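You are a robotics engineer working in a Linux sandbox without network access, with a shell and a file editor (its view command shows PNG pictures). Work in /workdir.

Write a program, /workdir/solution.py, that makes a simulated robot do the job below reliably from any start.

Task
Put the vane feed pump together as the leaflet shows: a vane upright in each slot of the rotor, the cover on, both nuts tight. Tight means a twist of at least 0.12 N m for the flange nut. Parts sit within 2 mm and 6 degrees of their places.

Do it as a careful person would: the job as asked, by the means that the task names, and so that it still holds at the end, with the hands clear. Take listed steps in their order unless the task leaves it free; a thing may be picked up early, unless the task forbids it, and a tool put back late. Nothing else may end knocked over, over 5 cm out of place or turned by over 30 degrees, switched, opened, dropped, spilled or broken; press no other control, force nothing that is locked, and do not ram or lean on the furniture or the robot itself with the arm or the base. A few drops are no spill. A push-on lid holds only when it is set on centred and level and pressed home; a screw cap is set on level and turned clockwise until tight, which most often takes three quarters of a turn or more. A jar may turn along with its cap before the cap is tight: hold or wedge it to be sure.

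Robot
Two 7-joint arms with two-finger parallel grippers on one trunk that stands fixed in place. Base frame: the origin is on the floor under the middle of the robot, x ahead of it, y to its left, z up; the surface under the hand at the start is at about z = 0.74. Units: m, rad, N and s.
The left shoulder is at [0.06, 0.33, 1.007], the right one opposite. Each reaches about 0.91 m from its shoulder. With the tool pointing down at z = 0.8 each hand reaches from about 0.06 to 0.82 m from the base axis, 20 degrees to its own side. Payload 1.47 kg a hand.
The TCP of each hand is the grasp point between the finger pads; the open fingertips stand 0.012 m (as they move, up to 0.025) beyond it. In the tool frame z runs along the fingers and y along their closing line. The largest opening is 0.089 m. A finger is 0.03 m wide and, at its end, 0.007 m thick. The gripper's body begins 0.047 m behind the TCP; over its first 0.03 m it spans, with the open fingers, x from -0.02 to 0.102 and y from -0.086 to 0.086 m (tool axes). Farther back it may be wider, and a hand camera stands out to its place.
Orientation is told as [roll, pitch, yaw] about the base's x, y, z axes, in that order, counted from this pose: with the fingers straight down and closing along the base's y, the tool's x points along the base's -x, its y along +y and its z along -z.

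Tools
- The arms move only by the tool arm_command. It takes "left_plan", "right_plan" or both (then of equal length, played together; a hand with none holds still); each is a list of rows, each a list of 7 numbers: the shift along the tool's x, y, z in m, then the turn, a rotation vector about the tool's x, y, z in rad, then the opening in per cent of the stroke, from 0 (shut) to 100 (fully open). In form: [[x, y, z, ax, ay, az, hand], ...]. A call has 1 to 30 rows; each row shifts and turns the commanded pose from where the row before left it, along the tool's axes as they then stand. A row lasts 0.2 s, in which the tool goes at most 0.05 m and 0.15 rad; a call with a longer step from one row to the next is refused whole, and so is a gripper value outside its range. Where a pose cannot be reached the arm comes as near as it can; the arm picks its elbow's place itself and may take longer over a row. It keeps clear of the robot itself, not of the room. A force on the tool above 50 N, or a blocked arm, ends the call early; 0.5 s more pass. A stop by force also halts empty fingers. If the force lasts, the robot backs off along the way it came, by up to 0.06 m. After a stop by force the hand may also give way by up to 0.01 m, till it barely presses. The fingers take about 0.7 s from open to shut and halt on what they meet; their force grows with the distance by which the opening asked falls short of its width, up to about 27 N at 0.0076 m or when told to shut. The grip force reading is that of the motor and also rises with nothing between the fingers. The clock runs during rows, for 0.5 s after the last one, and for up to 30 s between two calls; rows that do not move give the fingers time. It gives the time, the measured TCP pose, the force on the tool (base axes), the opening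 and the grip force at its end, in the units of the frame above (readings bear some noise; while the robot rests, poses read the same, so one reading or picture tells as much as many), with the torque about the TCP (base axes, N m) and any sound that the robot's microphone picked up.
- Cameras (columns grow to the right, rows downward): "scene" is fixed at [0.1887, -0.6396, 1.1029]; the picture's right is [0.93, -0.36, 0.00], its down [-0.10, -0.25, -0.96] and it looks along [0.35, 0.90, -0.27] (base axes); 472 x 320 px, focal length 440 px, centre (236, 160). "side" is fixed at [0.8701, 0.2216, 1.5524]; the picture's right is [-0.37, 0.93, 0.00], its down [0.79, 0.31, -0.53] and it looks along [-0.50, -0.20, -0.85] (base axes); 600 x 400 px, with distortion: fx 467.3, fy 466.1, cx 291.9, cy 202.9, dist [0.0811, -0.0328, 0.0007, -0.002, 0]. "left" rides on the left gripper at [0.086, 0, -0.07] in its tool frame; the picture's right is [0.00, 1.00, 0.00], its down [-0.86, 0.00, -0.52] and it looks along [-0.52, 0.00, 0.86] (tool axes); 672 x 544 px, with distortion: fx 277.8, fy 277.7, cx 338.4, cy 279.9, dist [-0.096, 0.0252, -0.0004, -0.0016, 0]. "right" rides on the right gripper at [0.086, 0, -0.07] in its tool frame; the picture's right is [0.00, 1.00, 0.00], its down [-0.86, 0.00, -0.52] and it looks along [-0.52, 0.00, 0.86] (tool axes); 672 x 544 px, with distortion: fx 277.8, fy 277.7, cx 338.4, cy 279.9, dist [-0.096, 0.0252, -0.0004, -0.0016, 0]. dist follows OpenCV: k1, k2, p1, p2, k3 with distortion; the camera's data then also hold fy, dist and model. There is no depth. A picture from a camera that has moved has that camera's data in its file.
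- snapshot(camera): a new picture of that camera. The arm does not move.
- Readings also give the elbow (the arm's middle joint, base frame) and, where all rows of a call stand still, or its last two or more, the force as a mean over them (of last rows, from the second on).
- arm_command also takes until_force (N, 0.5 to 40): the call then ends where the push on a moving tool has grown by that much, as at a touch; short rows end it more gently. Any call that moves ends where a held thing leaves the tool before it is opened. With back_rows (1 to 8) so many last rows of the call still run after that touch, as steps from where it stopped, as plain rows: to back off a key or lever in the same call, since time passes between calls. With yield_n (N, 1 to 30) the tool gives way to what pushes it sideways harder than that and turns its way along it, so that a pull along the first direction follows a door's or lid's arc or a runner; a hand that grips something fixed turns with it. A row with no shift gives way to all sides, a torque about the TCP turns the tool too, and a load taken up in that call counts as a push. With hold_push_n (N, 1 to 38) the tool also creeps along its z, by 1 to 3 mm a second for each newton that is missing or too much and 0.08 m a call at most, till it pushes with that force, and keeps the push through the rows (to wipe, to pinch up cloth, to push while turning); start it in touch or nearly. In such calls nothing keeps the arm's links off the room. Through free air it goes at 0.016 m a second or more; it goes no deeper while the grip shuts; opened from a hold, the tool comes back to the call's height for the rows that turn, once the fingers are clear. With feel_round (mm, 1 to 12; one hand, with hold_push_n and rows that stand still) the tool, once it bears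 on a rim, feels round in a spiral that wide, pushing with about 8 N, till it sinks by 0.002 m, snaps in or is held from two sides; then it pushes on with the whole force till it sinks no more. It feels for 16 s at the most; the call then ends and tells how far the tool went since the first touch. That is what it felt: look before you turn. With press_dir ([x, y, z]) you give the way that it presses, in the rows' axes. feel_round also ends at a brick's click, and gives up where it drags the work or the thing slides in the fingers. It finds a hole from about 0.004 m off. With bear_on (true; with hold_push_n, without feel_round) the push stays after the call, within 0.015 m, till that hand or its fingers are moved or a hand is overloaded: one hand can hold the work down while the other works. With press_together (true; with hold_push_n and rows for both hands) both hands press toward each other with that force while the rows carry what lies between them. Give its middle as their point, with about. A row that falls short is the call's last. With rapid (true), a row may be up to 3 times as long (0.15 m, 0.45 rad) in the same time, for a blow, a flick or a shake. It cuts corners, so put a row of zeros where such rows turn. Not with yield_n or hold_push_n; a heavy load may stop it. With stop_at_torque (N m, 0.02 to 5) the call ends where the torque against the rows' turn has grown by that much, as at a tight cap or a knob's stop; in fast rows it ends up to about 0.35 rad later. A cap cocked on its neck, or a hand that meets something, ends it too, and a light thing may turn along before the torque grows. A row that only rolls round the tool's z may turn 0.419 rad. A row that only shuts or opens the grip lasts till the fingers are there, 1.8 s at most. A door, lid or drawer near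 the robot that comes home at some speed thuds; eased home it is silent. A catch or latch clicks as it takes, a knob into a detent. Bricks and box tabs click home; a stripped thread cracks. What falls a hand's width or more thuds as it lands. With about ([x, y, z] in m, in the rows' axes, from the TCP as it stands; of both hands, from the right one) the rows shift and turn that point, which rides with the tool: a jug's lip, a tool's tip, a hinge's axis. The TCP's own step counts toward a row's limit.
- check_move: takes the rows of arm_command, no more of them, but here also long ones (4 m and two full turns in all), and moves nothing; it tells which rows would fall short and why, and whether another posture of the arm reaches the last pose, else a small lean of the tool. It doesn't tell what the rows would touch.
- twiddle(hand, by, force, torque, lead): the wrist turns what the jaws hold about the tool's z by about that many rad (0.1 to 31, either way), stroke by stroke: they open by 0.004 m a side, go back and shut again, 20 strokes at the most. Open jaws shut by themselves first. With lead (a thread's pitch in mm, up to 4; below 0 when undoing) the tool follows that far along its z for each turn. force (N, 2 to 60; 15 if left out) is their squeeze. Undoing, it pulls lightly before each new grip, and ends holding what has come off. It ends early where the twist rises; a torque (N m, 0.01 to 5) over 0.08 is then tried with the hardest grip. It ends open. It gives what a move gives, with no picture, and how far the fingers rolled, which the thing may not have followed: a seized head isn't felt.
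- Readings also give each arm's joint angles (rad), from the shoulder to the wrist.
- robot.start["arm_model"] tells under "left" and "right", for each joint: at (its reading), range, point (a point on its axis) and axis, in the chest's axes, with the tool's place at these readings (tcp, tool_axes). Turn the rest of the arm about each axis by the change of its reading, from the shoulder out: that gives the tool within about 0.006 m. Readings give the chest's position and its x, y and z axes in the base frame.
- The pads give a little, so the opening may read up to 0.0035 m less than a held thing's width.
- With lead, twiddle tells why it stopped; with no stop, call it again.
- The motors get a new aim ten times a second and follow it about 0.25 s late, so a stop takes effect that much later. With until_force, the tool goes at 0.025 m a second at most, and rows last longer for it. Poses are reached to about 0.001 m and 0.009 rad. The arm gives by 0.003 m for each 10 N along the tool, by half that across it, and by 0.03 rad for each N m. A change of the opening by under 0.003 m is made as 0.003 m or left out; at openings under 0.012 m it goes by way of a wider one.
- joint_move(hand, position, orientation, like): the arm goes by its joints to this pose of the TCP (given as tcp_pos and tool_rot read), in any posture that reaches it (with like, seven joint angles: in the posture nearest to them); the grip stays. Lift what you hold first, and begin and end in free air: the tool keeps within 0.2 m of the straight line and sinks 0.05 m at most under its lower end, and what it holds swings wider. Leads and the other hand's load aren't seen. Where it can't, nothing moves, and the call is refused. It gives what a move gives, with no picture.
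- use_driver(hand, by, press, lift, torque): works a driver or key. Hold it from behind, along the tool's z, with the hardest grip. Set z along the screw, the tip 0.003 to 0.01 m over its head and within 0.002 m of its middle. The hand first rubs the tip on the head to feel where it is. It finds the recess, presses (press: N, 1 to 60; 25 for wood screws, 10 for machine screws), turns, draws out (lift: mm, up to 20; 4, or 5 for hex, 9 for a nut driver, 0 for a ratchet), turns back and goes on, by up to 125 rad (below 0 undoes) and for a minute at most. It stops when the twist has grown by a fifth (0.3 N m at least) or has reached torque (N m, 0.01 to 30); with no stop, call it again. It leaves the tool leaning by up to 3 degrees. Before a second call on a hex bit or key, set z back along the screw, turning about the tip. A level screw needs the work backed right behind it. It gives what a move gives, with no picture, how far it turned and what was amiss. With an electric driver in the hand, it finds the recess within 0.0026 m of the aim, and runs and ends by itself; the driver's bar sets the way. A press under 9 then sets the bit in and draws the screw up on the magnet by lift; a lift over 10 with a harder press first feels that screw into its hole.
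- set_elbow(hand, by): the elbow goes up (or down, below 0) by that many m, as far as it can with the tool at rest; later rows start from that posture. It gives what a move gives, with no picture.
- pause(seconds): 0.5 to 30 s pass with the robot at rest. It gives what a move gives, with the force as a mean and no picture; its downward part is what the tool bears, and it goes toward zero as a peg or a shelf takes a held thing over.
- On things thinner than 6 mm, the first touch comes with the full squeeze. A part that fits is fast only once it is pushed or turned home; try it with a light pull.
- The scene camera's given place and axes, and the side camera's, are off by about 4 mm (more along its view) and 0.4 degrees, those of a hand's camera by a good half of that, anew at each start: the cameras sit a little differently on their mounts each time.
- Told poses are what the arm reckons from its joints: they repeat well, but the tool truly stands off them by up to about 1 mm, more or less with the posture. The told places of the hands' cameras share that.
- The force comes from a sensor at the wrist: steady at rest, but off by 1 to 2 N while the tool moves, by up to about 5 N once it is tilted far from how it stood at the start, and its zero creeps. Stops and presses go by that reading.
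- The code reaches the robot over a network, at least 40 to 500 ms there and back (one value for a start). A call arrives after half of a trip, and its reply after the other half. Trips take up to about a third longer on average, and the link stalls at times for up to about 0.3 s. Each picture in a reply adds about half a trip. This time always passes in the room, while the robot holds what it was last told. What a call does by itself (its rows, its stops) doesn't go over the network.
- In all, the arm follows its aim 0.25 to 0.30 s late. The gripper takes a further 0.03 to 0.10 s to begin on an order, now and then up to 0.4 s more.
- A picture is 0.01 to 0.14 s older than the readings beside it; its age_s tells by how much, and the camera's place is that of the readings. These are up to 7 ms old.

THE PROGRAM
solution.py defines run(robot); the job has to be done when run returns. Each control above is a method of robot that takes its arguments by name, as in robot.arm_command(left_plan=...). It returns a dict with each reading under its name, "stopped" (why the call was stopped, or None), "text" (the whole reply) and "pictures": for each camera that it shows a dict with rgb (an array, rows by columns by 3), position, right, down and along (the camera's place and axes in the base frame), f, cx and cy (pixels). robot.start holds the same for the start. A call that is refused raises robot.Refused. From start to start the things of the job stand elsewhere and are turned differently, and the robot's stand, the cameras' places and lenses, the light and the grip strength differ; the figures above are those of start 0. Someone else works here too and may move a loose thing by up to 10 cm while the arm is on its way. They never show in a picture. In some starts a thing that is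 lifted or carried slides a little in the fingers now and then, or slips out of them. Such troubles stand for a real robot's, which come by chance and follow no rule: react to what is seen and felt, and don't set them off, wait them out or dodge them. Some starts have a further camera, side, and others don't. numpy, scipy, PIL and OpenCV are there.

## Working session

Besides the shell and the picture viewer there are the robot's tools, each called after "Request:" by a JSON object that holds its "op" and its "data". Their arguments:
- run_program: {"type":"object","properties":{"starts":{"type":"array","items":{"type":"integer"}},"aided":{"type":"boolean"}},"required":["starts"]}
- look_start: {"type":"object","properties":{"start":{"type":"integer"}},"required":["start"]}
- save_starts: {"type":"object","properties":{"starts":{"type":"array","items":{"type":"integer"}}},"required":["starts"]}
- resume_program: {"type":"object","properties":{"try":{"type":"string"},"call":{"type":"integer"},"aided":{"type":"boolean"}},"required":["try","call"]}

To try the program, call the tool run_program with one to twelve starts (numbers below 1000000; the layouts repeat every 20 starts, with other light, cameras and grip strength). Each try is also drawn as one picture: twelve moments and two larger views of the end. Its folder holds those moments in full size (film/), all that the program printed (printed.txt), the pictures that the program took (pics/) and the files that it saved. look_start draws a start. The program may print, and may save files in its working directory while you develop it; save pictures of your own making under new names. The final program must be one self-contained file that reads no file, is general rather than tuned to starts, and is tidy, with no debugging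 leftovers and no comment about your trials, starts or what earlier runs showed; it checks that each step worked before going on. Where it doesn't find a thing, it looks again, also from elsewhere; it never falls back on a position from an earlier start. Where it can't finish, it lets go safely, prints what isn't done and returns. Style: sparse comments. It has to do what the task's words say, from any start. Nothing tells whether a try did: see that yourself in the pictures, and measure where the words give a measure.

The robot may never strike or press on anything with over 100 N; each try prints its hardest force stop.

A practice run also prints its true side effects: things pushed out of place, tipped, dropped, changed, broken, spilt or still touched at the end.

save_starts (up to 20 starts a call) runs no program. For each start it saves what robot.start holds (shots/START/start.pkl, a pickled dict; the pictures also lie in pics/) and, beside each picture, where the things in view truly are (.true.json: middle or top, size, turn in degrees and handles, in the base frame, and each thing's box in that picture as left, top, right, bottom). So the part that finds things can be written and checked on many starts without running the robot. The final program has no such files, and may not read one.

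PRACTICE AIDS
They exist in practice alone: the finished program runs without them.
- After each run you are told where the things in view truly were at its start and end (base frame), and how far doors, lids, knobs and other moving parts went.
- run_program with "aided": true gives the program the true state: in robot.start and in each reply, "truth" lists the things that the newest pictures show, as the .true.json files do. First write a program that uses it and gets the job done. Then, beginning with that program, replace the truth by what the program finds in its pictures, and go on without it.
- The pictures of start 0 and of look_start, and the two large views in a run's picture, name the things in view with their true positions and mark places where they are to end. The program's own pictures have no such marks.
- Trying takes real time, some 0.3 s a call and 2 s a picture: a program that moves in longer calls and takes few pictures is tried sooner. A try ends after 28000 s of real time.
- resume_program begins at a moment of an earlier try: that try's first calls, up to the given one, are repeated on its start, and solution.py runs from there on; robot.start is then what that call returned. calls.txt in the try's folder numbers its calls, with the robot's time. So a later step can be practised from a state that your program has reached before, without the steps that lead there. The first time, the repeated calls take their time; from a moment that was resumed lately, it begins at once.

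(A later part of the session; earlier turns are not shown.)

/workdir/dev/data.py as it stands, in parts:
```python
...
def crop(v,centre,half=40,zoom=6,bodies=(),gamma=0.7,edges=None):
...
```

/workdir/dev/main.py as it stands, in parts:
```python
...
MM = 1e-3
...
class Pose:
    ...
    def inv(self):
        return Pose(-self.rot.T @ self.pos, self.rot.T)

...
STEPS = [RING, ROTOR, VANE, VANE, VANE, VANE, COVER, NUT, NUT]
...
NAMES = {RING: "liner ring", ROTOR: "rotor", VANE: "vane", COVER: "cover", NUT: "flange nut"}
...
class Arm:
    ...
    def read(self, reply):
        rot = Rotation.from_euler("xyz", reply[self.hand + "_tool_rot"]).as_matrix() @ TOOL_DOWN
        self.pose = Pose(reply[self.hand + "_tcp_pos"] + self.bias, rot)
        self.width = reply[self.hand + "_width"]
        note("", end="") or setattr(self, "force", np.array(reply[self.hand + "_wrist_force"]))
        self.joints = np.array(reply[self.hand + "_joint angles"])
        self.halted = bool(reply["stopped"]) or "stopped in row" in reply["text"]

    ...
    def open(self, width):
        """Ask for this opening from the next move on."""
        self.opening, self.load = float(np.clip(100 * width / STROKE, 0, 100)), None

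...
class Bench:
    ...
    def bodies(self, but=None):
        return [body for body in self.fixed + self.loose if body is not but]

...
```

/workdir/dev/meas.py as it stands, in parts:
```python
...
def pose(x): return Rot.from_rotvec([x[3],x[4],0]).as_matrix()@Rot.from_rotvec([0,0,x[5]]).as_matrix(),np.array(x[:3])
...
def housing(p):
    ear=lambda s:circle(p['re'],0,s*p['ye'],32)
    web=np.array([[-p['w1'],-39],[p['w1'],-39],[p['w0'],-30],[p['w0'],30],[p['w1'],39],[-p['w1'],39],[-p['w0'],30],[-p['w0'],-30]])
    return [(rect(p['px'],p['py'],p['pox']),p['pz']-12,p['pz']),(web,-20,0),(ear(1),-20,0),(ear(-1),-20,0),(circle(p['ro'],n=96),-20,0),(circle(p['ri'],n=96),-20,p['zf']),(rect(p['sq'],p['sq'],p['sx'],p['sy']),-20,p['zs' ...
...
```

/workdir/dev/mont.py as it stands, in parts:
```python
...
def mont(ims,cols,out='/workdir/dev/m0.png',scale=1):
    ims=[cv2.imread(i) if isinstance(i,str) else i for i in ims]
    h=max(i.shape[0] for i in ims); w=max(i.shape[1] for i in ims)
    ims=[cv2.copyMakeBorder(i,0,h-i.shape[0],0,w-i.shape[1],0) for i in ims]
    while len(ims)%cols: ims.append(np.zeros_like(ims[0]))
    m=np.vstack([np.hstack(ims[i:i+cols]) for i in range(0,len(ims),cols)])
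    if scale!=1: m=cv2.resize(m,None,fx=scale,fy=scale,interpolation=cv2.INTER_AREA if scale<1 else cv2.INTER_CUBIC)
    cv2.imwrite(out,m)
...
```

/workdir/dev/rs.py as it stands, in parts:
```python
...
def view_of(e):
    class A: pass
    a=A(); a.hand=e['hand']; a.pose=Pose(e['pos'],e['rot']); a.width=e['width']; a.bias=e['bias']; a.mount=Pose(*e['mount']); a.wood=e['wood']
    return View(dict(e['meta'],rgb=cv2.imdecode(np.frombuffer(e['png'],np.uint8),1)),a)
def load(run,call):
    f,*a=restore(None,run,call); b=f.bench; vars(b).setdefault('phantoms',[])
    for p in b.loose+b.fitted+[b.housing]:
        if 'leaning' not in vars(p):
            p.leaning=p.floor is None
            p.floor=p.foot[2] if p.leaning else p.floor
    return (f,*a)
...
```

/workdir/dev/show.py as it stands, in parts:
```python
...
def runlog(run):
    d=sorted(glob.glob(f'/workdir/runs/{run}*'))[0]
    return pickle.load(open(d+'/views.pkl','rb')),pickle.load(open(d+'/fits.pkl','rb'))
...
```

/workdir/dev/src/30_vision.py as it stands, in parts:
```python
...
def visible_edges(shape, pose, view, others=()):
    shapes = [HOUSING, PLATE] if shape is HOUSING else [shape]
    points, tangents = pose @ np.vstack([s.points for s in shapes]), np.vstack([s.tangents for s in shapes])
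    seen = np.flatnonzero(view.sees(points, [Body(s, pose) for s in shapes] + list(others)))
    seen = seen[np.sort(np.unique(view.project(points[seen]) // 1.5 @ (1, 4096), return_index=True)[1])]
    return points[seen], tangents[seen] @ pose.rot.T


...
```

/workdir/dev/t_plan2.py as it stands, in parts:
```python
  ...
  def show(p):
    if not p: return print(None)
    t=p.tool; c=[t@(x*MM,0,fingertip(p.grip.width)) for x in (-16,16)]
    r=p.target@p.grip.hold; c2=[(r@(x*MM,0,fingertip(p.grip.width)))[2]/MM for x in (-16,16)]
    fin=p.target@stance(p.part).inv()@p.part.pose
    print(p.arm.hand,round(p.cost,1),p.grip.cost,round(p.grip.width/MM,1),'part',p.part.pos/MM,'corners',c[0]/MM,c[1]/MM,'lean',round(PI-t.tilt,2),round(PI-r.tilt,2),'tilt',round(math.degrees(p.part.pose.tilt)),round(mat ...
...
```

```bash
cd /workdir/dev; for s in 37 2 14; do ./lg 021_start$s | grep -v '^ *File\|^ *[~^]\|fitter\.\|self\.\|return\|raise' | tail -22 | cut -c1-150; echo; done
```

```text
 540 [546.98 93.01 819.92] 43 0.8
 spot vane [546.98 93.01 819.92] 42.74 0.8 True
<174><174>VANE plan_fit left [630.84 28.52 748.97] tilt 0 cost 5.66 grip 3.5 lift 5.11
<174>[v40] locate [-0.19 -0.04 -0.02 0. 0. 1.7] 0.93
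[v41] locate [0.02 -0.07 -0.53 -0. -0. -2.15] 0.96
 at part [0.22 0.16 0.56 0.11 -0.11 -0.09] False
 gripped 6.1 6.0 [0.2 -0.4 -0.3]
<185>[v42] in hand [-0.09 -0.17 0.12 0.87 0.1 0.65] 0.97
 seen [0.11 0.08 -0.04 0.02 0.02 0.24] 0.7
 seen [-0.45 -0.38 -0.02 0. 0. -0.16] 0.7
 down [0.18 0.61 -4.24 0.26 -0.32 -0.05] False [-0.2 -0.7 0.1] 6.1
 pressed -0.26 True [-0.5 -0.5 0.2] 0.0
[v43] check [-0.01 -0.16 0.02 -0.37 -0.19 0.07] 0.83 0.0
<200><200>VANE plan_shift left [546.98 93.01 819.92] tilt 43 cost 5.28 grip 4.7 lift 0.96
<200>[v44] locate [-0.07 0.03 -0.44 3.59 3.85 0.63] 1.0
 1 [547.01 90.04 811.] 0 0.62
 72 [546.8 92.39 829.] 0 0.53
 85 [546.64 86.96 829.94] 2 0.49
 432 [547. 92.42 820.31] 41 0.9
<202><202>Traceback (most recent call last):
<run_path>.Trouble: the vane cannot be gripped where it lies


 spot vane [470.83 66.91 754.91] 90.0 0.81 False
<225><225>VANE plan_stand right [470.83 66.91 754.91] tilt 90 cost 4.67 grip 2 lift 0.0
<225>[v54] locate [-0.31 -0.29 -0.82 0. 0.38 -0.] 0.96
[v55] locate [-0.01 -0.33 0.03 0. -0.02 -0.] 0.77
 at part [-0.35 0.4 0.09 -0.29 0. -0.35] False
 gripped 11.6 11.0 [0. -0.1 0.6]
<236> repose right [-0.04 0.39 1.23 2.4 -1.95 1.69 2.47] False
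 set down [-0.24 0.92 -0.69 -0.16 -0.18 -0.13] True [-0.6 0.6 1.] 11.6
 repose right [0.65 0.14 0.02 1.83 -0. 1.17 0.] False
<247><247>VANE plan_fit right [487.5 -14.83 829.] tilt 0 cost 0.39 grip 0.0 lift 8.11
<247>[v56] locate [0.7 -1.91 0.02 -0. -0. -2.08] 0.86
[v57] locate [0.07 0.02 -0.44 -0. -0. 1.5] 0.89
 at part [0.37 -0.14 0.36 -0.12 0.12 -0.08] False
 gripped 6.1 6.0 [-0.2 -0.3 -0.1]
<256> DROP [496.07 -21.69 892.]
 SLIP [500.7 -21.8 891.21]
<257>[v58][v59] try vane [506. -60.]
 72 [505.37 -62.87 815.5] 90 0.8
 spot vane [505.37 -62.87 815.5] 90.0 0.8 False
<261><261>Traceback (most recent call last):
<run_path>.Trouble: the vane cannot be gripped where it lies


 72 [518.34 -75.11 829.01] 0 0.46
 85 [515.42 -75.79 821.86] 10 0.47
 972 [515.94 -74.96 829.53] 16 0.74
 at part [-0.21 -1.4 1.47 0.23 -0.24 0.01] False
 gripped 5.9 6.0 [0.6 -0.4 0.8]
<247>[v56] in hand [0.09 -0. 0.49 -0.02 0.7 0.02] 0.5
 seen [-0.03 -0.2 -0.04 0.01 0.02 0.08] 0.63
 seen [0.04 0.05 -0. -0. -0. 0.36] 0.32
 DROP [520.78 -75.48 857.4]
 SLIP [520.5 -75.1 854.47]
<252>[v57][v58] try vane [514. -74.]
 1 [511.46 -74.92 811.] 0 0.7
 72 [512.36 -71.96 828.31] 0 -0.09
 85 [512.3 -73.5 825.6] 14 0.52
 972 [511.02 -74.09 820.2] 14 0.39
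 spot vane [511.46 -74.92 811.] 0.0 0.7 False
<258>PUSH HOME vane [-0.1 0.14 0. -0. -0. -2.91]
 pressed -0.21 True [0.8 0.1 1.3] 0.0
[v59] check [0.09 -0.14 0.03 -0.16 0.04 0.03] 0.51 0.018308938
<266><266>Traceback (most recent call last):
<run_path>.Trouble: the vane cannot be gripped where it lies
```

```bash
cd /workdir/dev; cat > t3.py <<'E'
"""t3.py run:nviews[:half] ... last views round the last loose part of the current step"""
exec(open('rs.py').read())
import sys,glob,show,mont
def last(run):
    C=sorted(pickle.load(open(glob.glob(f'/workdir/runs/{run}*/checks.pkl')[0],'rb')))
    return load(run,C[-1])
if __name__=='__main__':
  ims=[]
  for a in sys.argv[1:]:
    run,n,*h=a.split(':'); f,*_=last(run); b=f.bench; L,F=runlog(run); half=int(h[0]) if h else 50
    shape=STEPS[len(b.fitted)]; P=[p for p in b.loose if p.shape is shape]
    for p in P: print(run,NAMES[shape],b.housing.pose.inv()@p.pos/MM,round(math.degrees(p.pose.tilt)),p.leaning,round(p.support,2))
    c=P[-1].pos if P else b.housing.pos
    for e in L[-int(n):]:
        v=view_of(e); ims.append(show.crop(v,c,half,200/half,[visible_edges(p.shape,p.pose,v,b.bodies(p))[0][::2] for p in P]))
  mont.mont(ims,min(3,len(ims)))
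E
python3 t3.py 021_start37:2 021_start2:2 021_start14:2
```

```text
021_start37 vane [  3.12 -15.26   7.07] 11 True 0.75
021_start37 vane [ 2.28 17.31  9.64] 46 True 0.8
021_start2 vane [ 10.78 -38.67   5.5 ] 90 False 0.8
021_start14 vane [ 2.27 13.59  9.8 ] 126 True 0.97
```

```bash
cd /workdir/dev; ls; wc -l src/*; cat src/10_geometry.py src/20_models.py
```

```text
a.txt
b.txt
ba.pkl
build.py
cal.pkl
data.py
e1.py
ed.py
fing.py
found.pkl
found_0.pkl
found_8.pkl
hpar.pkl
hpar2.pkl
ik.py
lg
lib0.py
m0.png
m1.png
main.py
meas.py
meas2.py
meas3.py
mont.py
res
rs.py
show.py
src
src_v1
src_v2
t1.py
t2.py
t3.py
t_cal.py
t_cal2.py
t_cal3.py
t_col.py
t_dbg.py
t_find.py
t_h.py
t_housing.py
t_map.py
t_nut.py
t_plan.py
t_plan2.py
t_tw.py
t_x.py
truth.py
vis0.py
x_collect.py
x_drop.py
x_log.py
x_res.py
x_run.py
x_t.py
   93 src/10_geometry.py
  183 src/20_models.py
  297 src/30_vision.py
  176 src/35_find.py
  238 src/40_arm.py
  234 src/50_bench.py
  255 src/60_plan.py
  298 src/70_work.py
 1774 total
"""Assemble the vane feed pump: liner ring, rotor, four vanes, cover and two flange nuts."""
import collections
import contextlib
import copy
import dataclasses
import functools
import itertools
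import math

import cv2
import numpy as np
from scipy import ndimage
from scipy.spatial.transform import Rotation

MM = 1e-3
PI = math.pi
UP = np.array([0.0, 0.0, 1.0])
TOOL_DOWN = np.diag([-1.0, 1.0, -1.0])
TABLE_Z = 0.74
BOARD_Z = TABLE_Z + 12 * MM
HOUSING_Z = BOARD_Z + 58 * MM
CARD = 10 * MM
STROKE = 88.8 * MM


class Trouble(Exception):
    """The job cannot be finished."""


class Slip(Exception):
    """The part has left the fingers."""


# ---------------------------------------------------------------- geometry

def turn(x=0.0, y=0.0, z=0.0):
    return Rotation.from_rotvec([x, y, z]).as_matrix()


def rotvec(rot):
    return Rotation.from_matrix(rot).as_rotvec()


def unit(v):
    return v / np.maximum(np.linalg.norm(v, axis=-1, keepdims=True), 1e-12)


def swing(a, b):
    """Rotation vector of the shortest turn from unit vector a to unit vector b."""
    axis = np.cross(a, b)
    return unit(axis) * math.atan2(np.linalg.norm(axis), a @ b)


def level(rot):
    """The rotation with its z axis swung upright."""
    return turn(*swing(rot[:, 2], UP)) @ rot


def apart(a, b):
    return math.hypot(a[0] - b[0], a[1] - b[1])


class Pose:
    def __init__(self, pos=(0.0, 0.0, 0.0), rot=np.eye(3)):
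        self.pos = np.array(pos, float)
        self.rot = np.array(rot, float)

    def __matmul__(self, other):
        if isinstance(other, Pose):
            return Pose(self.pos + self.rot @ other.pos, self.rot @ other.rot)
        return np.asarray(other) @ self.rot.T + self.pos

    def inv(self):
        return Pose(-self.rot.T @ self.pos, self.rot.T)

    def moved(self, x=0.0, y=0.0, z=0.0):
        return Pose(self.pos + (x, y, z), self.rot)

    def along(self, x=0.0, y=0.0, z=0.0):
        return Pose(self @ (x, y, z), self.rot)

    def turned(self, x=0.0, y=0.0, z=0.0):
        return Pose(self.pos, self.rot @ turn(x, y, z))

    @property
    def tilt(self):
        return math.acos(np.clip(self.rot[2, 2], -1, 1))


def pointing_down(pos, yaw):
    return Pose(pos, turn(z=yaw) @ TOOL_DOWN)


# ---------------------------------------------------------------- models (outlines in mm)

BRONZE, STEEL, DARK, MAT = range(4)
Layer = collections.namedtuple("Layer", "outline bottom top colour", defaults=(0, 0, STEEL))


def circle(r, x=0.0, y=0.0):
    a = np.linspace(0, 2 * PI, 64, endpoint=False)
    return np.c_[x + r * np.cos(a), y + r * np.sin(a)]


def rect(w, h, x=0.0, y=0.0):
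    return np.array([[-w, -h], [w, -h], [w, h], [-w, h]]) / 2 + (x, y)


def hexagon(flats):
    a = np.arange(6) * PI / 3
    return flats / math.sqrt(3) * np.c_[np.cos(a), np.sin(a)]


class Shape:
    """A solid painted in layers, each over those before it; a layer without height is a hole."""

    def __init__(self, layers, step, cell=0.2, lowest_edge=-99.0, underside=None):
        layers = [Layer(*layer) for layer in layers]
        solid = [layer for layer in layers if layer.top > layer.bottom]
        self.cell, self.step = cell, step * MM
        self.half = max(np.abs(layer.outline).max() for layer in layers) + 2
        self.label = np.zeros((int(2 * self.half / cell) + 1,) * 2, np.uint8)
        for i, layer in enumerate(layers, 1):
            corners = np.round((layer.outline[:, ::-1] + self.half) / cell * 16).astype(np.int32)
            cv2.fillPoly(self.label, [corners], i, shift=4)
        spans = [(np.inf, -np.inf)] + [(lo, hi) if hi > lo else (np.inf, -np.inf) for _, lo, hi, _ in layers]
        self.bottoms, self.tops = np.array(spans).T
        self.bottom = ndimage.maximum_filter(self.bottoms[self.label], 4)
        self.top = ndimage.minimum_filter(self.tops[self.label], 4)
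        edges = np.array([e for i, layer in enumerate(layers, 1) for e in self.edges(i, layer.outline, step)])
        edges = edges[edges[:, 2] >= lowest_edge]
        self.points, self.tangents = edges[:, :3] * MM, edges[:, 3:]
        self.slabs = [np.array([(*p, z) for z in (lo, hi) for p in outline]) * MM for outline, lo, hi, _ in solid]
        self.colours = [layer.colour for layer in solid]
        if underside is not None:
            self.slabs[0][:len(solid[0].outline), 2] = underside * MM
        self.corners = np.vstack(self.slabs)
        self.radius = np.linalg.norm(self.corners, axis=1).max()

    def index(self, xy):
        ij = np.clip(np.round((xy + self.half) / self.cell).astype(int), 0, len(self.label) - 1)
        return ij[..., 0], ij[..., 1]

    def edges(self, layer, outline, step):
        sides = np.roll(outline, -1, 0) - outline
        lengths = np.linalg.norm(sides, axis=1)
        ends = np.cumsum(lengths)
        angular = len(outline) < 12
        for s in np.arange(step / 2, ends[-1], step):
            k = np.searchsorted(ends, s)
            run = s - ends[k] + lengths[k]
            if angular and min(run, lengths[k] - run) < 0.7:
                continue
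            t = sides[k] / lengths[k]
            p = outline[k] + run * t
            pair = [self.label[self.index(p + d * self.cell * np.array([t[1], -t[0]]))] for d in (-2, 2)]
            if layer not in pair:
                continue
            heights = list(self.tops[pair]) if self.tops[pair[0]] != self.tops[pair[1]] else []
            if self.bottoms[pair[0]] != self.bottoms[pair[1]]:
                heights.append(self.bottoms[pair].min())
            yield from ((*p, z, *t, 0) for z in heights if np.isfinite(z))
        for p in outline if angular and np.isfinite(self.tops[layer]) else ():
            out = unit(p - outline.mean(0)) * 3 * self.cell
            if self.label[self.index(p - out)] == layer:
                foot = max(self.bottoms[layer], self.tops[self.label[self.index(p + out)]])
                yield from ((*p, z, 0, 0, 1) for z in np.arange(foot + 1, self.tops[layer] - 0.7, step))

    def blocks(self, points, eye):
        """Which points are hidden from the eye by this solid; all in its own frame."""
        steps = np.r_[np.arange(0.8, 10, 0.7), np.arange(10, 40, 1.5), np.arange(40, 130, 3.0)]
        return self.contains(points[:, None] + unit(eye - points)[:, None] * steps[:, None] * MM).any(1)

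    def contains(self, points):
        ij, z = self.index(points[..., :2] / MM), points[..., 2] / MM
        return (z < self.top[ij] - 0.1) & (z > self.bottom[ij] + 0.1)


STUD_Y, SHAFT_X = 43.1 * MM, 2.4 * MM
BORE_DEPTH = 8 * MM
STACK = 18 * MM
COVER_GAP = STACK - 2 * BORE_DEPTH
NUT_SEAT = COVER_GAP + 16 * MM

WEB = np.array([(-11.5, -39), (11.5, -39), (16.5, -30), (16.5, 30),
                (11.5, 39), (-11.5, 39), (-16.5, 30), (-16.5, -30)])
SLOTS = [rect(13, 6.7, 14.6), rect(13, 6.7, -14.6), rect(6.7, 13, 0, 14.6), rect(6.7, 13, 0, -14.6)]

BOARD = Shape([(rect(220, 420), -12, 0)], step=6, cell=1.0, lowest_edge=-0.5)
PLATE = Shape([(rect(110, 140), -58, -44.5, MAT)], step=4, cell=0.5, lowest_edge=-45)
HOUSING = Shape([(WEB, -22, 0), (circle(12.5, 0, 43.1), -22, 0), (circle(12.5, 0, -43.1), -22, 0),
                 (circle(34), -22, 0), (circle(27.4), -22, -8.1), (rect(10, 10, 2.4), -22, 5.8, DARK),
                 (circle(3.3, 0, 43.1), -22, 28), (circle(3.3, 0, -43.1), -22, 28)], step=1.8, lowest_edge=-10)
RING = Shape([(circle(27), -8.3, 8.3, DARK), (circle(22.9),)], step=2)
ROTOR = Shape([(circle(19.1), -9, 9, DARK), (rect(10.5, 10.5),)] + [(slot,) for slot in SLOTS], step=1.2)
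VANE = Shape([(rect(11, 6), -9, 9, BRONZE)], step=0.9)
COVER = Shape([(WEB, 0, 9.8), (circle(12.5, 0, 43.1), 0, 9.8), (circle(12.5, 0, -43.1), 0, 9.8),
               (circle(4.8, 0, 43.1),), (circle(4.8, 0, -43.1),), (circle(33.9), 0, 14.3), (circle(27.4), 8, 14.3),
               (hexagon(21), 8, 28.3, BRONZE), (circle(6.7), 8, 36.5, BRONZE), (circle(4.2), 8, 28.3, BRONZE)],
              step=1.8)
NUT = Shape([(circle(8.9), -5.4, -4.4, DARK), (hexagon(14), -5.4, 6, DARK), (circle(4.2),)], step=0.9, underside=-6)
SMALL = (VANE, NUT)
STEPS = [RING, ROTOR, VANE, VANE, VANE, VANE, COVER, NUT, NUT]
# How high over its seat a part first meets the pump, and under which height it has found its way in.
ENTRY = {RING: 8 * MM, ROTOR: 18 * MM, VANE: 18 * MM, COVER: 26 * MM, NUT: 16 * MM}
INSIDE = {RING: 2.5 * MM, ROTOR: 11.5 * MM, VANE: 13 * MM, COVER: 2.5 * MM, NUT: 13 * MM}
NAMES = {RING: "liner ring", ROTOR: "rotor", VANE: "vane", COVER: "cover", NUT: "flange nut"}


class Body:
    """A shape at a pose; support is the share of its edges that were seen, floor the height that it rests on."""

    def __init__(self, shape, pose, support=0.0):
        self.shape, self.pose, self.support = shape, pose, support
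        self.floor, self.leaning = self.foot[2], False

    @property
    def pos(self):
        return self.pose.pos

    @property
    def corners(self):
        return self.pose @ self.shape.corners

    @property
    def foot(self):
        corners = self.corners
        return corners[corners[:, 2].argmin()]

    @property
    def top(self):
        return self.corners[:, 2].max()

    @property
    def upright(self):
        return self.pose.tilt < 0.8

    @property
    def lying(self):
        return abs(self.pose.tilt - PI / 2) < PI / 2 - 0.8


def slabs_upward(bodies):
    """The convex pieces of the bodies as (top, corners, colour), the lowest first."""
    slabs = [(body.pose @ slab, colour) for body in bodies for slab, colour in zip(body.shape.slabs, body.shape.colours)]
    return sorted(((float(slab[:, 2].max()), slab, colour) for slab, colour in slabs), key=lambda slab: slab[0])


def fingertip(width):
    """How far the fingertips stand beyond the TCP; the fingers swing on links."""
    return math.sqrt((55 * MM) ** 2 - (width / 2 - 8.9 * MM) ** 2) - 30 * MM


def hand_boxes(narrow, wide):
    """Boxes (x0, x1, y0, y1, z0, z1) round the hand while it opens from narrow to wide."""
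    a, b = narrow / MM / 2, wide / MM / 2
    t = max(fingertip(narrow), fingertip(wide)) / MM
    finger = [(-16, 16, a, b + 6.7, t - 40, t), (-8.5, 8.5, a + 6, b + 13, t - 45, t - 7),
              (-16, 16, min(a + 3, 14), b + 17, t - 75, t - 37), (-9, 9, a + 15, b + 32, t - 75, t - 46),
              (-9, 9, a + 30, b + 48, t - 90, t - 55)]
    mirrored = [(x0, x1, -y1, -y0, z0, z1) for x0, x1, y0, y1, z0, z1 in finger]
    body = [(-22, 30, -52, 52, -70, -40), (-37, 37, -52, 52, -150, -62), (-62, -30, -25, 25, -135, -72),
            (68, 104, -20, 20, -95, -47), (-48, 48, -48, 48, -290, -150)]
    return np.array([box for pair in zip(finger, mirrored) for box in pair] + body) * MM


def pad_edges():
    """Outline of the wide open pads as the hand camera sees it: points and tangents in the tool frame."""
    y, t = STROKE / MM / 2, fingertip(STROKE) / MM
    lines = [((-11, y + 0.5, t - 0.6), (11, y + 0.5, t - 0.6)), ((-15, y + 0.45, t - 30), (-15, y + 0.45, t - 6)),
             ((16, y + 7, t - 15), (16, y + 7, t - 4)), ((15, y + 3.2, t - 1), (15, y + 6, t - 1))]
    ends = np.array([np.array(line) * (1, side, 1) for line in lines for side in (1, -1)]) * MM
    points = np.vstack([np.linspace(a, b, 10) for a, b in ends])
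    return points, np.repeat(unit(ends[:, 1] - ends[:, 0]), 10, axis=0)
```

```bash
cd /workdir/dev; cat src/30_vision.py src/35_find.py
```

```text
# ---------------------------------------------------------------- pictures

CAMERA = Pose((85.7 * MM, 0, -70 * MM), turn(y=-0.5425) @ turn(z=PI / 2))


def ramp(x, low, high):
    return np.clip((x - low) / (high - low), 0, 1)


def sample(image, uv, mode=cv2.INTER_LINEAR):
    flat = np.ascontiguousarray(uv, np.float32).reshape(-1, 2)
    padded = np.zeros(((len(flat) // 512 + 1) * 512, 2), np.float32)
    padded[:len(flat)] = flat
    values = cv2.remap(image, padded.reshape(-1, 512, 2), None, mode)
    return values.reshape(len(padded), -1)[:len(flat)].reshape(uv.shape[:-1] + image.shape[2:])


class View:
    """A hand camera's picture, placed by the TCP reading and the arm's calibrated camera mount."""

    def __init__(self, picture, arm):
        self.arm = arm
        axes = np.array([picture["right"], picture["down"], picture["along"]], float).T
        self.told = Pose(arm.pose.pos - arm.bias, Rotation.from_matrix(axes).as_matrix() @ CAMERA.rot.T)
        self.focal = np.array([picture["f"], picture.get("fy", picture["f"])])
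        self.centre = np.array([picture["cx"], picture["cy"]]) - 0.5
        self.dist = np.array(picture.get("dist", np.zeros(5)), float)
        self.image = np.asarray(picture["rgb"], np.float32)
        self.width = arm.width
        self.clear = self.past_fingers(arm.width)

    @property
    def tool(self):
        return self.told.moved(*self.arm.bias)

    @property
    def camera(self):
        return self.tool @ self.arm.mount

    def project(self, points):
        camera = self.camera
        q = (points - camera.pos) @ camera.rot
        depth = np.maximum(q[..., 2], 1e-3)
        x, y = np.clip(q[..., 0] / depth, -2, 2), np.clip(q[..., 1] / depth, -2, 2)
        k1, k2, p1, p2, k3 = self.dist
        r = x * x + y * y
        gain = 1 + r * (k1 + r * (k2 + r * k3))
        bent = [x * gain + 2 * p1 * x * y + p2 * (r + 2 * x * x), y * gain + p1 * (r + 2 * y * y) + 2 * p2 * x * y]
        return np.stack(bent, -1) * self.focal + self.centre

    def past_fingers(self, width):
        clear = np.zeros(self.image.shape[:2], np.uint8)
        clear[4:-54, 4:-4] = 1
        for box in hand_boxes(width, width)[:10]:
            corners = np.array(list(itertools.product(*box.reshape(3, 2))))
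            hull = cv2.convexHull(self.project(self.tool @ corners).astype(np.float32))
            cv2.fillConvexPoly(clear, np.round(hull).astype(np.int32), 0)
        return cv2.erode(clear, np.ones((5, 5), np.uint8))

    def sees(self, points, bodies=()):
        seen = sample(self.clear, self.project(points), cv2.INTER_NEAREST) > 0
        eye = self.camera.pos
        rays = unit(points - eye)
        for body in bodies:
            near = seen & (np.linalg.norm(np.cross(rays, body.pos - eye), axis=-1) < body.shape.radius + MM)
            if near.any():
                local = body.pose.inv()
                seen[near] = ~body.shape.blocks(local @ points[near], local @ eye)
        return seen

    def outline(self, points, tangents):
        """Pixels and unit normals of edge points."""
        uv = self.project(points)
        run = unit(self.project(points + tangents * MM) - uv)
        return uv, np.c_[run[:, 1], -run[:, 0]]

    def tensor(self):
        soft = cv2.GaussianBlur(np.log(self.image + 25), (0, 0), 0.8)
        gx, gy = (cv2.Sobel(soft, cv2.CV_32F, *order) / 8 for order in ((1, 0), (0, 1)))
        return np.dstack([(gx * gx).sum(2), (gx * gy).sum(2), (gy * gy).sum(2)])

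    def contrast(self, uv, normals):
        """0 to 1: how clearly an edge runs across the normals at these pixels."""
        xx, xy, yy = np.moveaxis(sample(self.tensor, uv), -1, 0)
        nx, ny = normals[..., 0], normals[..., 1]
        across = nx * nx * xx + 2 * nx * ny * xy + ny * ny * yy
        excess = np.maximum(across - 3 * (xx + yy - across), 0)
        return np.sqrt(excess / (xx + yy + 0.06 ** 2))

    def hues(self):
        """Red over green, green over blue, and brightness, all as logarithms."""
        r, g, b = np.moveaxis(np.log(cv2.GaussianBlur(self.image, (0, 0), 0.8) + 6), -1, 0)
        return np.dstack([r - g, g - b, (r + g + b) / 3])

    def colours(self):
        """0 to 1 for each pixel: BRONZE, STEEL, DARK and MAT, judged against the board's wood."""
        red, yellow, light = np.moveaxis(self.hues - self.arm.wood, -1, 0)
        bronze = ramp(red + yellow, 0.1, 0.25)
        mat = ramp(yellow - red, 0.02, 0.14) * ramp(-yellow, 0.02, 0.08)
        dark = ramp(-light, 0.25, 0.6) * ramp(-yellow, 0.05, 0.2) * (1 - mat * ramp(light, -1.2, -0.8))
        steel = np.maximum(ramp(-yellow, 0.12, 0.24) * (1 - mat), dark)
        return np.dstack([bronze, steel, dark, mat]).astype(np.float32)

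    def edge_offsets(self, uv, normals, reach):
        """Distance along each normal to the likeliest edge, in pixels, and its weight."""
        steps = np.arange(-reach - 1.5, reach + 1.6, 0.5)
        line = uv[:, None] + normals[:, None] * steps[:, None]
        beside = (normals[:, ::-1] * (1, -1))[:, None]
        profile = sum(sample(self.image, line + k * beside, cv2.INTER_CUBIC) for k in (-1, 0, 1)) / 3
        slope = ndimage.gaussian_filter1d(np.linalg.norm(profile[:, 2:] - profile[:, :-2], axis=2), 0.8, axis=1)
        before, here, after, steps = slope[:, :-2], slope[:, 1:-1], slope[:, 2:], steps[2:-2]
        merit = ((here >= after) & (here > before)) * np.sqrt(here) * np.exp(-(steps / reach) ** 2)
        best = np.arange(len(uv)), merit.argmax(1)
        fraction = (before - after)[best] / np.minimum((before - 2 * here + after)[best], -1e-6) / 2
        weight = (merit[best] > 0) * np.clip((here[best] - 2.5) / 8, 0, 1)
        return steps[best[1]] + np.clip(fraction, -1, 1) / 2, weight


def edge_terms(view, points, tangents, reach):
    """For edge points: how a shift moves each across its edge in the picture, its offset there, and a weight."""
    uv, normals = view.outline(points, tangents)
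    pull = np.stack([((view.project(points + e * 1e-4) - uv) * normals).sum(1) / 1e-4 for e in np.eye(3)], 1)
    return (pull, *view.edge_offsets(uv, normals, reach))


def leverage(frame, points, pull):
    """The pull of edge points on a shift and a turn of the frame that carries them."""
    pull = pull @ frame.rot
    return np.c_[pull, np.cross(frame.inv() @ points, pull)]


def departure(start, pose):
    change = start.inv() @ pose
    return np.r_[change.pos, rotvec(change.rot)]


def stepped(pose, step):
    return pose @ Pose(step[:3], turn(*step[3:6]))


def solve(terms, reach, drift, slack):
    """Robust least squares on rows (derivatives, offset, weight); returns the step and the share that match."""
    terms = np.vstack(terms)
    jacobian, offsets, weights = terms[:, :-2], terms[:, -2], terms[:, -1]
    stiffness, step = (1.0 / np.asarray(slack, float)) ** 2, np.zeros(len(drift))
    for scale in (reach, reach / 2, reach / 3, reach / 4, reach / 4):
        w = weights / (1 + ((offsets - jacobian @ step) / scale) ** 2)
        step = np.linalg.solve(jacobian.T @ (jacobian * w[:, None]) + np.diag(stiffness),
                               jacobian.T @ (w * offsets) - stiffness * drift)
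    return step, np.mean(weights * (np.abs(offsets - jacobian @ step) < 0.8))


def visible_edges(shape, pose, view, others=()):
    shapes = [HOUSING, PLATE] if shape is HOUSING else [shape]
    points, tangents = pose @ np.vstack([s.points for s in shapes]), np.vstack([s.tangents for s in shapes])
    seen = np.flatnonzero(view.sees(points, [Body(s, pose) for s in shapes] + list(others)))
    seen = seen[np.sort(np.unique(view.project(points[seen]) // 1.5 @ (1, 4096), return_index=True)[1])]
    return points[seen], tangents[seen] @ pose.rot.T


# How far off a pose may be, in x, y, z and about them.
LEVEL = (5 * MM, 5 * MM, 5 * MM, 1e-3, 1e-3, 0.2)
FLAT = (5 * MM, 5 * MM, MM, 1e-3, 1e-3, 0.2)
STANDING = (5 * MM, 5 * MM, 0.1 * MM, 1e-3, 1e-3, 0.2)
LEANING = (4 * MM, 4 * MM, 0.5 * MM, 0.15, 0.15, 0.2)
COCKED = (3 * MM, 3 * MM, 2 * MM, 0.15, 0.15, 0.2)
KNOWN = (MM, MM, 0.5 * MM, 0.03, 0.03, 0.05)
IN_SEAT = (0.3 * MM, 0.3 * MM, 0.1 * MM, 1e-3, 1e-3, 0.1)
IN_HAND = (0.7 * MM, 0.5 * MM, 1.5 * MM, 0.03, 0.03, 0.03)


def refine(shape, start, views, others, slack, reaches=(4, 3, 2, 1.5), origin=None):
    """Move a shape until its edges lie on those in the pictures; slack is how far off it may be, at its foot or in
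    the given frame.

    Where there are several views, each may be misplaced a little.
    """
    frame = origin = origin or Pose(Body(shape, start).foot if slack is LEANING else start.pos)
    within, errors, share = origin.inv() @ start, np.zeros((len(views), 3)), 0.0
    slack = np.r_[slack, np.full(errors.size, 0.2 * MM if len(views) > 1 else 1e-6)]
    for reach in reaches:
        terms = []
        for k, view in enumerate(views):
            points, tangents = visible_edges(shape, (frame @ within).moved(*errors[k]), view, others)
            if len(points):
                pull, offsets, weights = edge_terms(view, points, tangents, reach)
                terms.append(np.c_[leverage(frame, points, pull), np.kron(np.eye(len(views))[k], pull),
                                   offsets, weights])
        if sum(map(len, terms)) < 6:
            return Body(shape, start, 0.0)
        step, share = solve(terms, reach, np.r_[departure(origin, frame), errors.ravel()], slack)
        frame, errors = stepped(frame, step), errors + step[6:].reshape(-1, 3)
    return Body(shape, frame @ within, share * min(1.0, sum(map(len, terms)) / (22 * len(views))))


def clearest(bodies):
    return max(bodies, key=lambda body: body.support)


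def calibrate(arm, views, housing=None, reaches=(9, 6, 4, 3, 2)):
    """Fit the camera's mount to the open pads in the views, and to the housing if its pose is given."""
    pads, along = pad_edges()
    pose = housing or Pose()
    for reach in reaches:
        terms = []
        edges = [(view, view.tool @ pads, along @ view.tool.rot.T, 0) for view in views]
        edges += [(view, *visible_edges(HOUSING, pose, view), 1) for view in views if housing]
        for view, points, tangents, on_housing in (e for e in edges if len(e[1])):
            pull, offsets, weights = edge_terms(view, points, tangents, reach)
            terms.append(np.c_[-leverage(view.camera, points, pull), on_housing * leverage(pose, points, pull),
                               offsets, weights])
        drift = np.r_[departure(CAMERA, arm.mount), np.zeros(6)]
        step, share = solve(terms, reach, drift, (3 * MM,) * 3 + (2e-3,) * 3 + LEVEL)
        arm.mount, pose = stepped(arm.mount, step), stepped(pose, step[6:])
    return Body(HOUSING, pose, share)


def search(shape, pose, shifts, views, others=()):
    """The shift of the pose at which the shape's edges show most clearly: (score, pose)."""
    total, count = np.zeros(len(shifts)), 0
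    for view in views:
        points, tangents = visible_edges(shape, pose, view, others)
        if not len(points):
            continue
        thin = max(1, len(points) // 60)
        uv, normals = view.outline(points[::thin], tangents[::thin])
        slide = view.project(pose.pos + shifts) - view.project(pose.pos)
        total += view.contrast(uv + slide[:, None], normals).sum(1)
        count += len(uv)
    return total.max() / (count + 10), pose.moved(*shifts[total.argmax()])


def lattice(radius, step, heights=(0.0,)):
    a = np.arange(-radius, radius + step / 2, step)
    return np.array([(x, y, z) for x in a for y in a for z in heights if math.hypot(x, y) <= radius * 1.05])


class Grid:
    """The work area seen from above."""

    def __init__(self, cell):
        self.cell, self.origin = cell, np.array([0.15, -0.55])
        self.size = (round(0.75 / cell), round(1.1 / cell))

    def points(self, z):
        ij = np.moveaxis(np.indices(self.size), 0, -1)
        return np.dstack([self.origin + ij * self.cell, np.full(self.size, z)])

    def index(self, points):
        ij = np.round((points[..., :2] - self.origin) / self.cell).astype(int)
        return np.clip(ij[..., 0], 0, self.size[0] - 1), np.clip(ij[..., 1], 0, self.size[1] - 1)

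    def paint(self, image, points, value):
        hull = cv2.convexHull(((points[:, :2] - self.origin) / self.cell)[:, ::-1].astype(np.float32))
        cv2.fillConvexPoly(image, np.round(hull * 16).astype(np.int32), value, shift=4)
        return image

    def peaks(self, score, spacing, floor, most):
        crest = (score == ndimage.maximum_filter(score, int(2 * spacing / self.cell) | 1)) & (score > floor)
        cells = np.argwhere(crest)[np.argsort(-score[crest])[:most]]
        return [self.origin + ij * self.cell for ij in cells]


GRID, FINE = Grid(2 * MM), Grid(MM)


def circle_scores(view, z, radii):
    """How well level circles of these radii at height z fit round each grid cell."""
    points = GRID.points(z)
    uv = view.project(points)
    seen = sample(view.clear, uv, cv2.INTER_NEAREST)
    score = np.zeros(GRID.size, np.float32)
    angles = np.arange(12) * PI / 12
    for a in angles:
        radial = np.array([math.cos(a), math.sin(a)])
        run = unit(view.project(points + (-radial[1] * MM, radial[0] * MM, 0)) - uv)
        contrast = view.contrast(uv, run[..., ::-1] * (1, -1)) * seen
        for r in np.r_[radii, -np.array(radii)]:
            score += ndimage.shift(contrast, radial * r / GRID.cell, order=1)
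    return score / (2 * len(angles) * len(radii))


def find_housing(views):
    best = Body(HOUSING, Pose())
    for view in views:
        for xy in GRID.peaks(circle_scores(view, HOUSING_Z, (34 * MM, 27.4 * MM)), 20 * MM, 0.2, 3):
            poses = [Pose((*xy, HOUSING_Z), turn(z=a)) for a in np.arange(0, PI, PI / 24)]
            pose = max((search(HOUSING, p, lattice(4 * MM, 2 * MM), [view]) for p in poses), key=lambda t: t[0])[1]
            for flip in (0, PI):
                body = refine(HOUSING, pose.turned(z=flip), [view], (), FLAT)
                best = clearest([best, body])
    return best


def find_board(housing, views, others):
    poses = [Pose((*housing.pos[:2], BOARD_Z), housing.rot).turned(z=flip).along(x=-35 * MM) for flip in (0, PI)]
    pose = max((search(BOARD, p, lattice(30 * MM, MM), views, others) for p in poses), key=lambda t: t[0])[1]
    return refine(BOARD, pose, views, others, STANDING).pose


def wood_colour(views, board, others):
    points = board @ (lattice(0.1, 0.01) * (1, 2, 1))
    return np.median(np.vstack([sample(v.hues, v.project(points[v.sees(points, others)])) for v in views]), axis=0)


def colour_map(views, heights, others, hidden=()):
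    """The colours at these heights over the grid, from the views that see each cell; known things of the hidden
    colours are left out."""
    points = GRID.points(heights)
    total, count = np.zeros(GRID.size + (4,), np.float32), np.zeros(GRID.size, np.float32)
    for view in views:
        veil = np.zeros(view.clear.shape, np.float32)
        for top, slab, colour in slabs_upward(others):
            hull = cv2.convexHull(view.project(slab).astype(np.float32))
            cv2.fillConvexPoly(veil, np.round(hull).astype(np.int32), 9.0 if colour in hidden else top)
        uv = view.project(points)
        seen = sample(cv2.dilate(veil, np.ones((5, 5), np.uint8)), uv, cv2.INTER_NEAREST) < points[..., 2]
        weight = seen * sample(view.clear, uv, cv2.INTER_NEAREST) * unit(view.camera.pos - points)[..., 2] ** 6
        total += sample(view.colours, uv) * weight[..., None]
        count += weight
    return total / (count[..., None] + 0.01)


def disc(radius):
    return cv2.getStructuringElement(cv2.MORPH_ELLIPSE, (2 * round(radius / GRID.cell) + 1,) * 2)


def large_patches(mask):
    """The patches of a mask that are wider than any part."""
    mask = cv2.morphologyEx(mask.astype(np.uint8), cv2.MORPH_CLOSE, disc(2 * MM))
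    patches = cv2.morphologyEx(mask, cv2.MORPH_OPEN, disc(42 * MM))
    for _ in range(12):
        patches = cv2.dilate(patches, disc(2 * MM)) & mask
    return patches > 0


def floor_map(board):
    return GRID.paint(np.full(GRID.size, TABLE_Z, np.float32), board @ BOARD.corners, BOARD_Z)


def clutter_map(colours, board):
    """Heights over the table to keep above: flat cardboard is low, anything else may rise steeply."""
    beside = floor_map(board) < BOARD_Z - MM
    bare = colours[..., MAT] > 0.5
    labels = ndimage.label(bare & beside)[0]
    bare = labels == np.bincount(labels[labels > 0], minlength=1).argmax()
    card = large_patches(beside & (colours.sum(2) < 0.4))
    things = large_patches(beside & ~bare & ~card)
    ahead = GRID.points(0)[..., 0] < board.pos[0] - 0.11
    drop = things & ahead & (ndimage.uniform_filter(colours[..., DARK], 15) > 0.4)
    depth = ndimage.distance_transform_edt(things & ~drop) * GRID.cell
    return np.where(depth > 0, np.clip(15 * MM + 1.5 * depth, 35 * MM, 0.2), CARD * card), things


# What a part looks like from above, the usual way first: colours, inner and outer radius and height (mm).
METAL = (STEEL, DARK)
LOOKS = {COVER: [((*METAL, BRONZE), 0, 32, 16), ((BRONZE,), 0, 10, 30)],
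         RING: [(METAL, 22, 27, 7), ((DARK,), 22, 27, 12), (METAL, 0, 12, 30)],
         ROTOR: [(METAL, 0, 18, 7), (METAL, 0, 10, 22)],
         NUT: [(METAL, 0, 7.5, 7), ((DARK,), 0, 7.5, 7)],
         VANE: [((BRONZE,), 0, 4.5, 7), ((BRONZE,), 0, 4.5, 3)]}


def blob_scores(views, heights, others, look):
    """How much more of a part's colour there is on its footprint than round it, for each grid cell."""
    colours, inner, outer, height = look
    seen = colour_map(views, heights[FINE.index(GRID.points(0))] + height * MM, others, colours)
    r = np.linalg.norm(np.indices((51, 51)) - 25, axis=0) * GRID.cell / MM
    on, off = (r >= inner) & (r <= outer), (r < inner - 8) | ((r > outer + 7) & (r < outer + 13))
    return cv2.filter2D(seen[..., colours].max(2), -1, on / on.sum() - off / off.sum())


def spins(period, step):
    return [turn(z=a) for a in np.radians(np.arange(0, period, step))]


def attitudes(shape):
    """The ways that a part can rest on a flat top."""
    ways = {RING: [((0, 0), 1, 1), ((PI / 2, 0), 180, 10)],
            ROTOR: [((0, 0), 90, 10), ((PI / 2, 0), 180, 15)],
            VANE: [((0, 0), 180, 15), ((PI / 2, 0), 180, 15), ((0, PI / 2), 180, 15)],
            COVER: [((0, 0), 180, 10), ((PI, 0), 180, 15)],
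            NUT: [((0, 0), 60, 15), ((PI, 0), 60, 15), ((1.74, 0), 360, 20), ((0, 1.64), 360, 20)]}[shape]
    return [spin @ turn(*tilt) for tilt, period, step in ways for spin in spins(period, step)]


def resting(shape, rot, xy, floor):
    return Pose((*xy, floor - (shape.corners @ rot[2]).min()), rot)


def resting_poses(shape, xy, heights):
    """Poses that lie flat on what is round this place, and poses that lean against something higher."""
    around = lattice(shape.radius + 4 * MM, MM)
    under, bearings = heights[FINE.index(around + (*xy, 0))], unit(around)
    near = np.linalg.norm(around, axis=1) < max(8 * MM, 0.6 * shape.radius)
    levels, counts = np.unique(under[near], return_counts=True)
    flat = [resting(shape, rot, xy, z) for z in levels[np.argsort(-counts)[:3]] for rot in attitudes(shape)]
    levels, counts = np.unique(under, return_counts=True)
    big, leaning = shape not in SMALL, []
    for z, spin in itertools.product(levels[np.argsort(-counts)[:3]], spins(360, 45)):
        high, side = under > z + 2 * MM, bearings @ spin[:, 0]
        propped = high[side > 0.9].any() and not high[side < -0.9].all()
        leaning += [resting(shape, spin @ turn(y=-lean) @ spin.T @ rot, xy, z)
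                    for rot in attitudes(shape) if not big or abs(rot[2, 2]) > 0.9
                    if propped or (shape is COVER and rot[2, 2] < 0)
                    for lean in np.arange(0.2, 1.2 if big else 0.7, 0.22)]
    return flat, leaning


def seated_poses(shape, seats):
    """Poses of a part that has fallen into one of these seats, and of one that has stuck on the way in."""
    home = [seat.moved(z=7.5 * MM) @ Pose(rot=spin) for seat in seats for spin in spins(60, 15)] if shape is NUT else seats
    leans = [np.eye(3)] + [turn(*spin[0] * lean) for spin in spins(360, 45) for lean in (0.18, 0.36)]
    stuck = [Pose(seat.pos + UP * height, lean @ turn(z=spin) @ seat.rot)
             for seat in seats for height in np.arange(3 * MM, ENTRY[shape] + 3 * MM, 4 * MM) for lean in leans
             for spin in ((0,) if shape in (RING, VANE) else (-0.4, -0.2, 0, 0.2, 0.4))]
    return home, stuck


def best_views(views, point, others, most):
    seeing = [v for v in views if v.sees(point + lattice(8 * MM, 8 * MM), others).mean() > 0.7]
    return sorted(seeing, key=lambda v: np.linalg.norm(v.camera.pos - point))[:most]


def overlap(part, solids):
    """The share of a part's edges that lie well inside other things."""
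    points = (part.pose @ part.shape.points[::3])[:, None] + 1.5 * MM * np.vstack([np.eye(3), -np.eye(3)])
    return sum(solid.shape.contains(solid.pose.inv() @ points).all(1).mean() for solid in solids)


def beside_edges(view, bodies):
    """The view without the pixels on the edges of these bodies."""
    rest = copy.copy(view)
    rest.clear = view.clear.copy()
    for body in bodies:
        points, tangents = visible_edges(body.shape, body.pose, view, [b for b in bodies if b is not body])
        ends = np.stack([view.project(points + tangents * body.shape.step * way) for way in (-0.5, 0.5)], 1)
        cv2.polylines(rest.clear, list(np.round(ends).astype(np.int32)), False, 0, 6 if body.shape is PLATE else 2)
    return rest


def lack_of_bronze(part, views, others):
    if part.shape is not VANE:
        return 0.0
    points = part.pose @ (VANE.points * (0.55, 0.4, 0.93))
    bronze = np.concatenate([sample(v.colours, v.project(points))[v.sees(points, others), BRONZE] for v in views])
    return max(0.75 - bronze.sum() / (len(bronze) + 1), 0.0)


def find_in_hand(shape, held, view, others):
    """The part between the fingers: as it was gripped, cocked, or slid along them."""
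    def merit(body):
        change = departure(tool @ held, body.pose)
        return body.support - 15 * np.linalg.norm(change[:3]) - 0.3 * np.linalg.norm(change[3:])

    def fit(pose):
        return refine(shape, pose, [view], others, IN_HAND, (3, 2, 2, 1.5), Pose(pose.pos, tool.rot))

    tool = view.tool
    pinch = Pose((held.pos[0], 0, fingertip(view.width) - 4 * MM))
    starts = [pinch.along(z=z * MM).turned(roll, pitch) @ pinch.inv() @ held
              for z in range(-4, 9, 2) for roll in (-0.07, 0, 0.07) for pitch in np.arange(-3, 4) * 0.1]
    nearby = lattice(MM, MM)[:, [0, 2, 1]] @ tool.rot.T
    scores = [search(shape, tool @ pose, nearby, [view], others)[0] for pose in starts]
    fits = [fit(tool @ held)] + [fit(tool @ starts[k]) for k in np.argsort(scores)[-8:]]
    best = max(fits, key=lambda body: merit(body) + 0.08 * (body is fits[0]))
    note("  in hand", hd(held, tool.inv() @ best.pose), best.support, *(() if best is fits[0] else ("rather than", hd(held, tool.inv() @ fits[0].pose), fits[0].support)))
    return best
```

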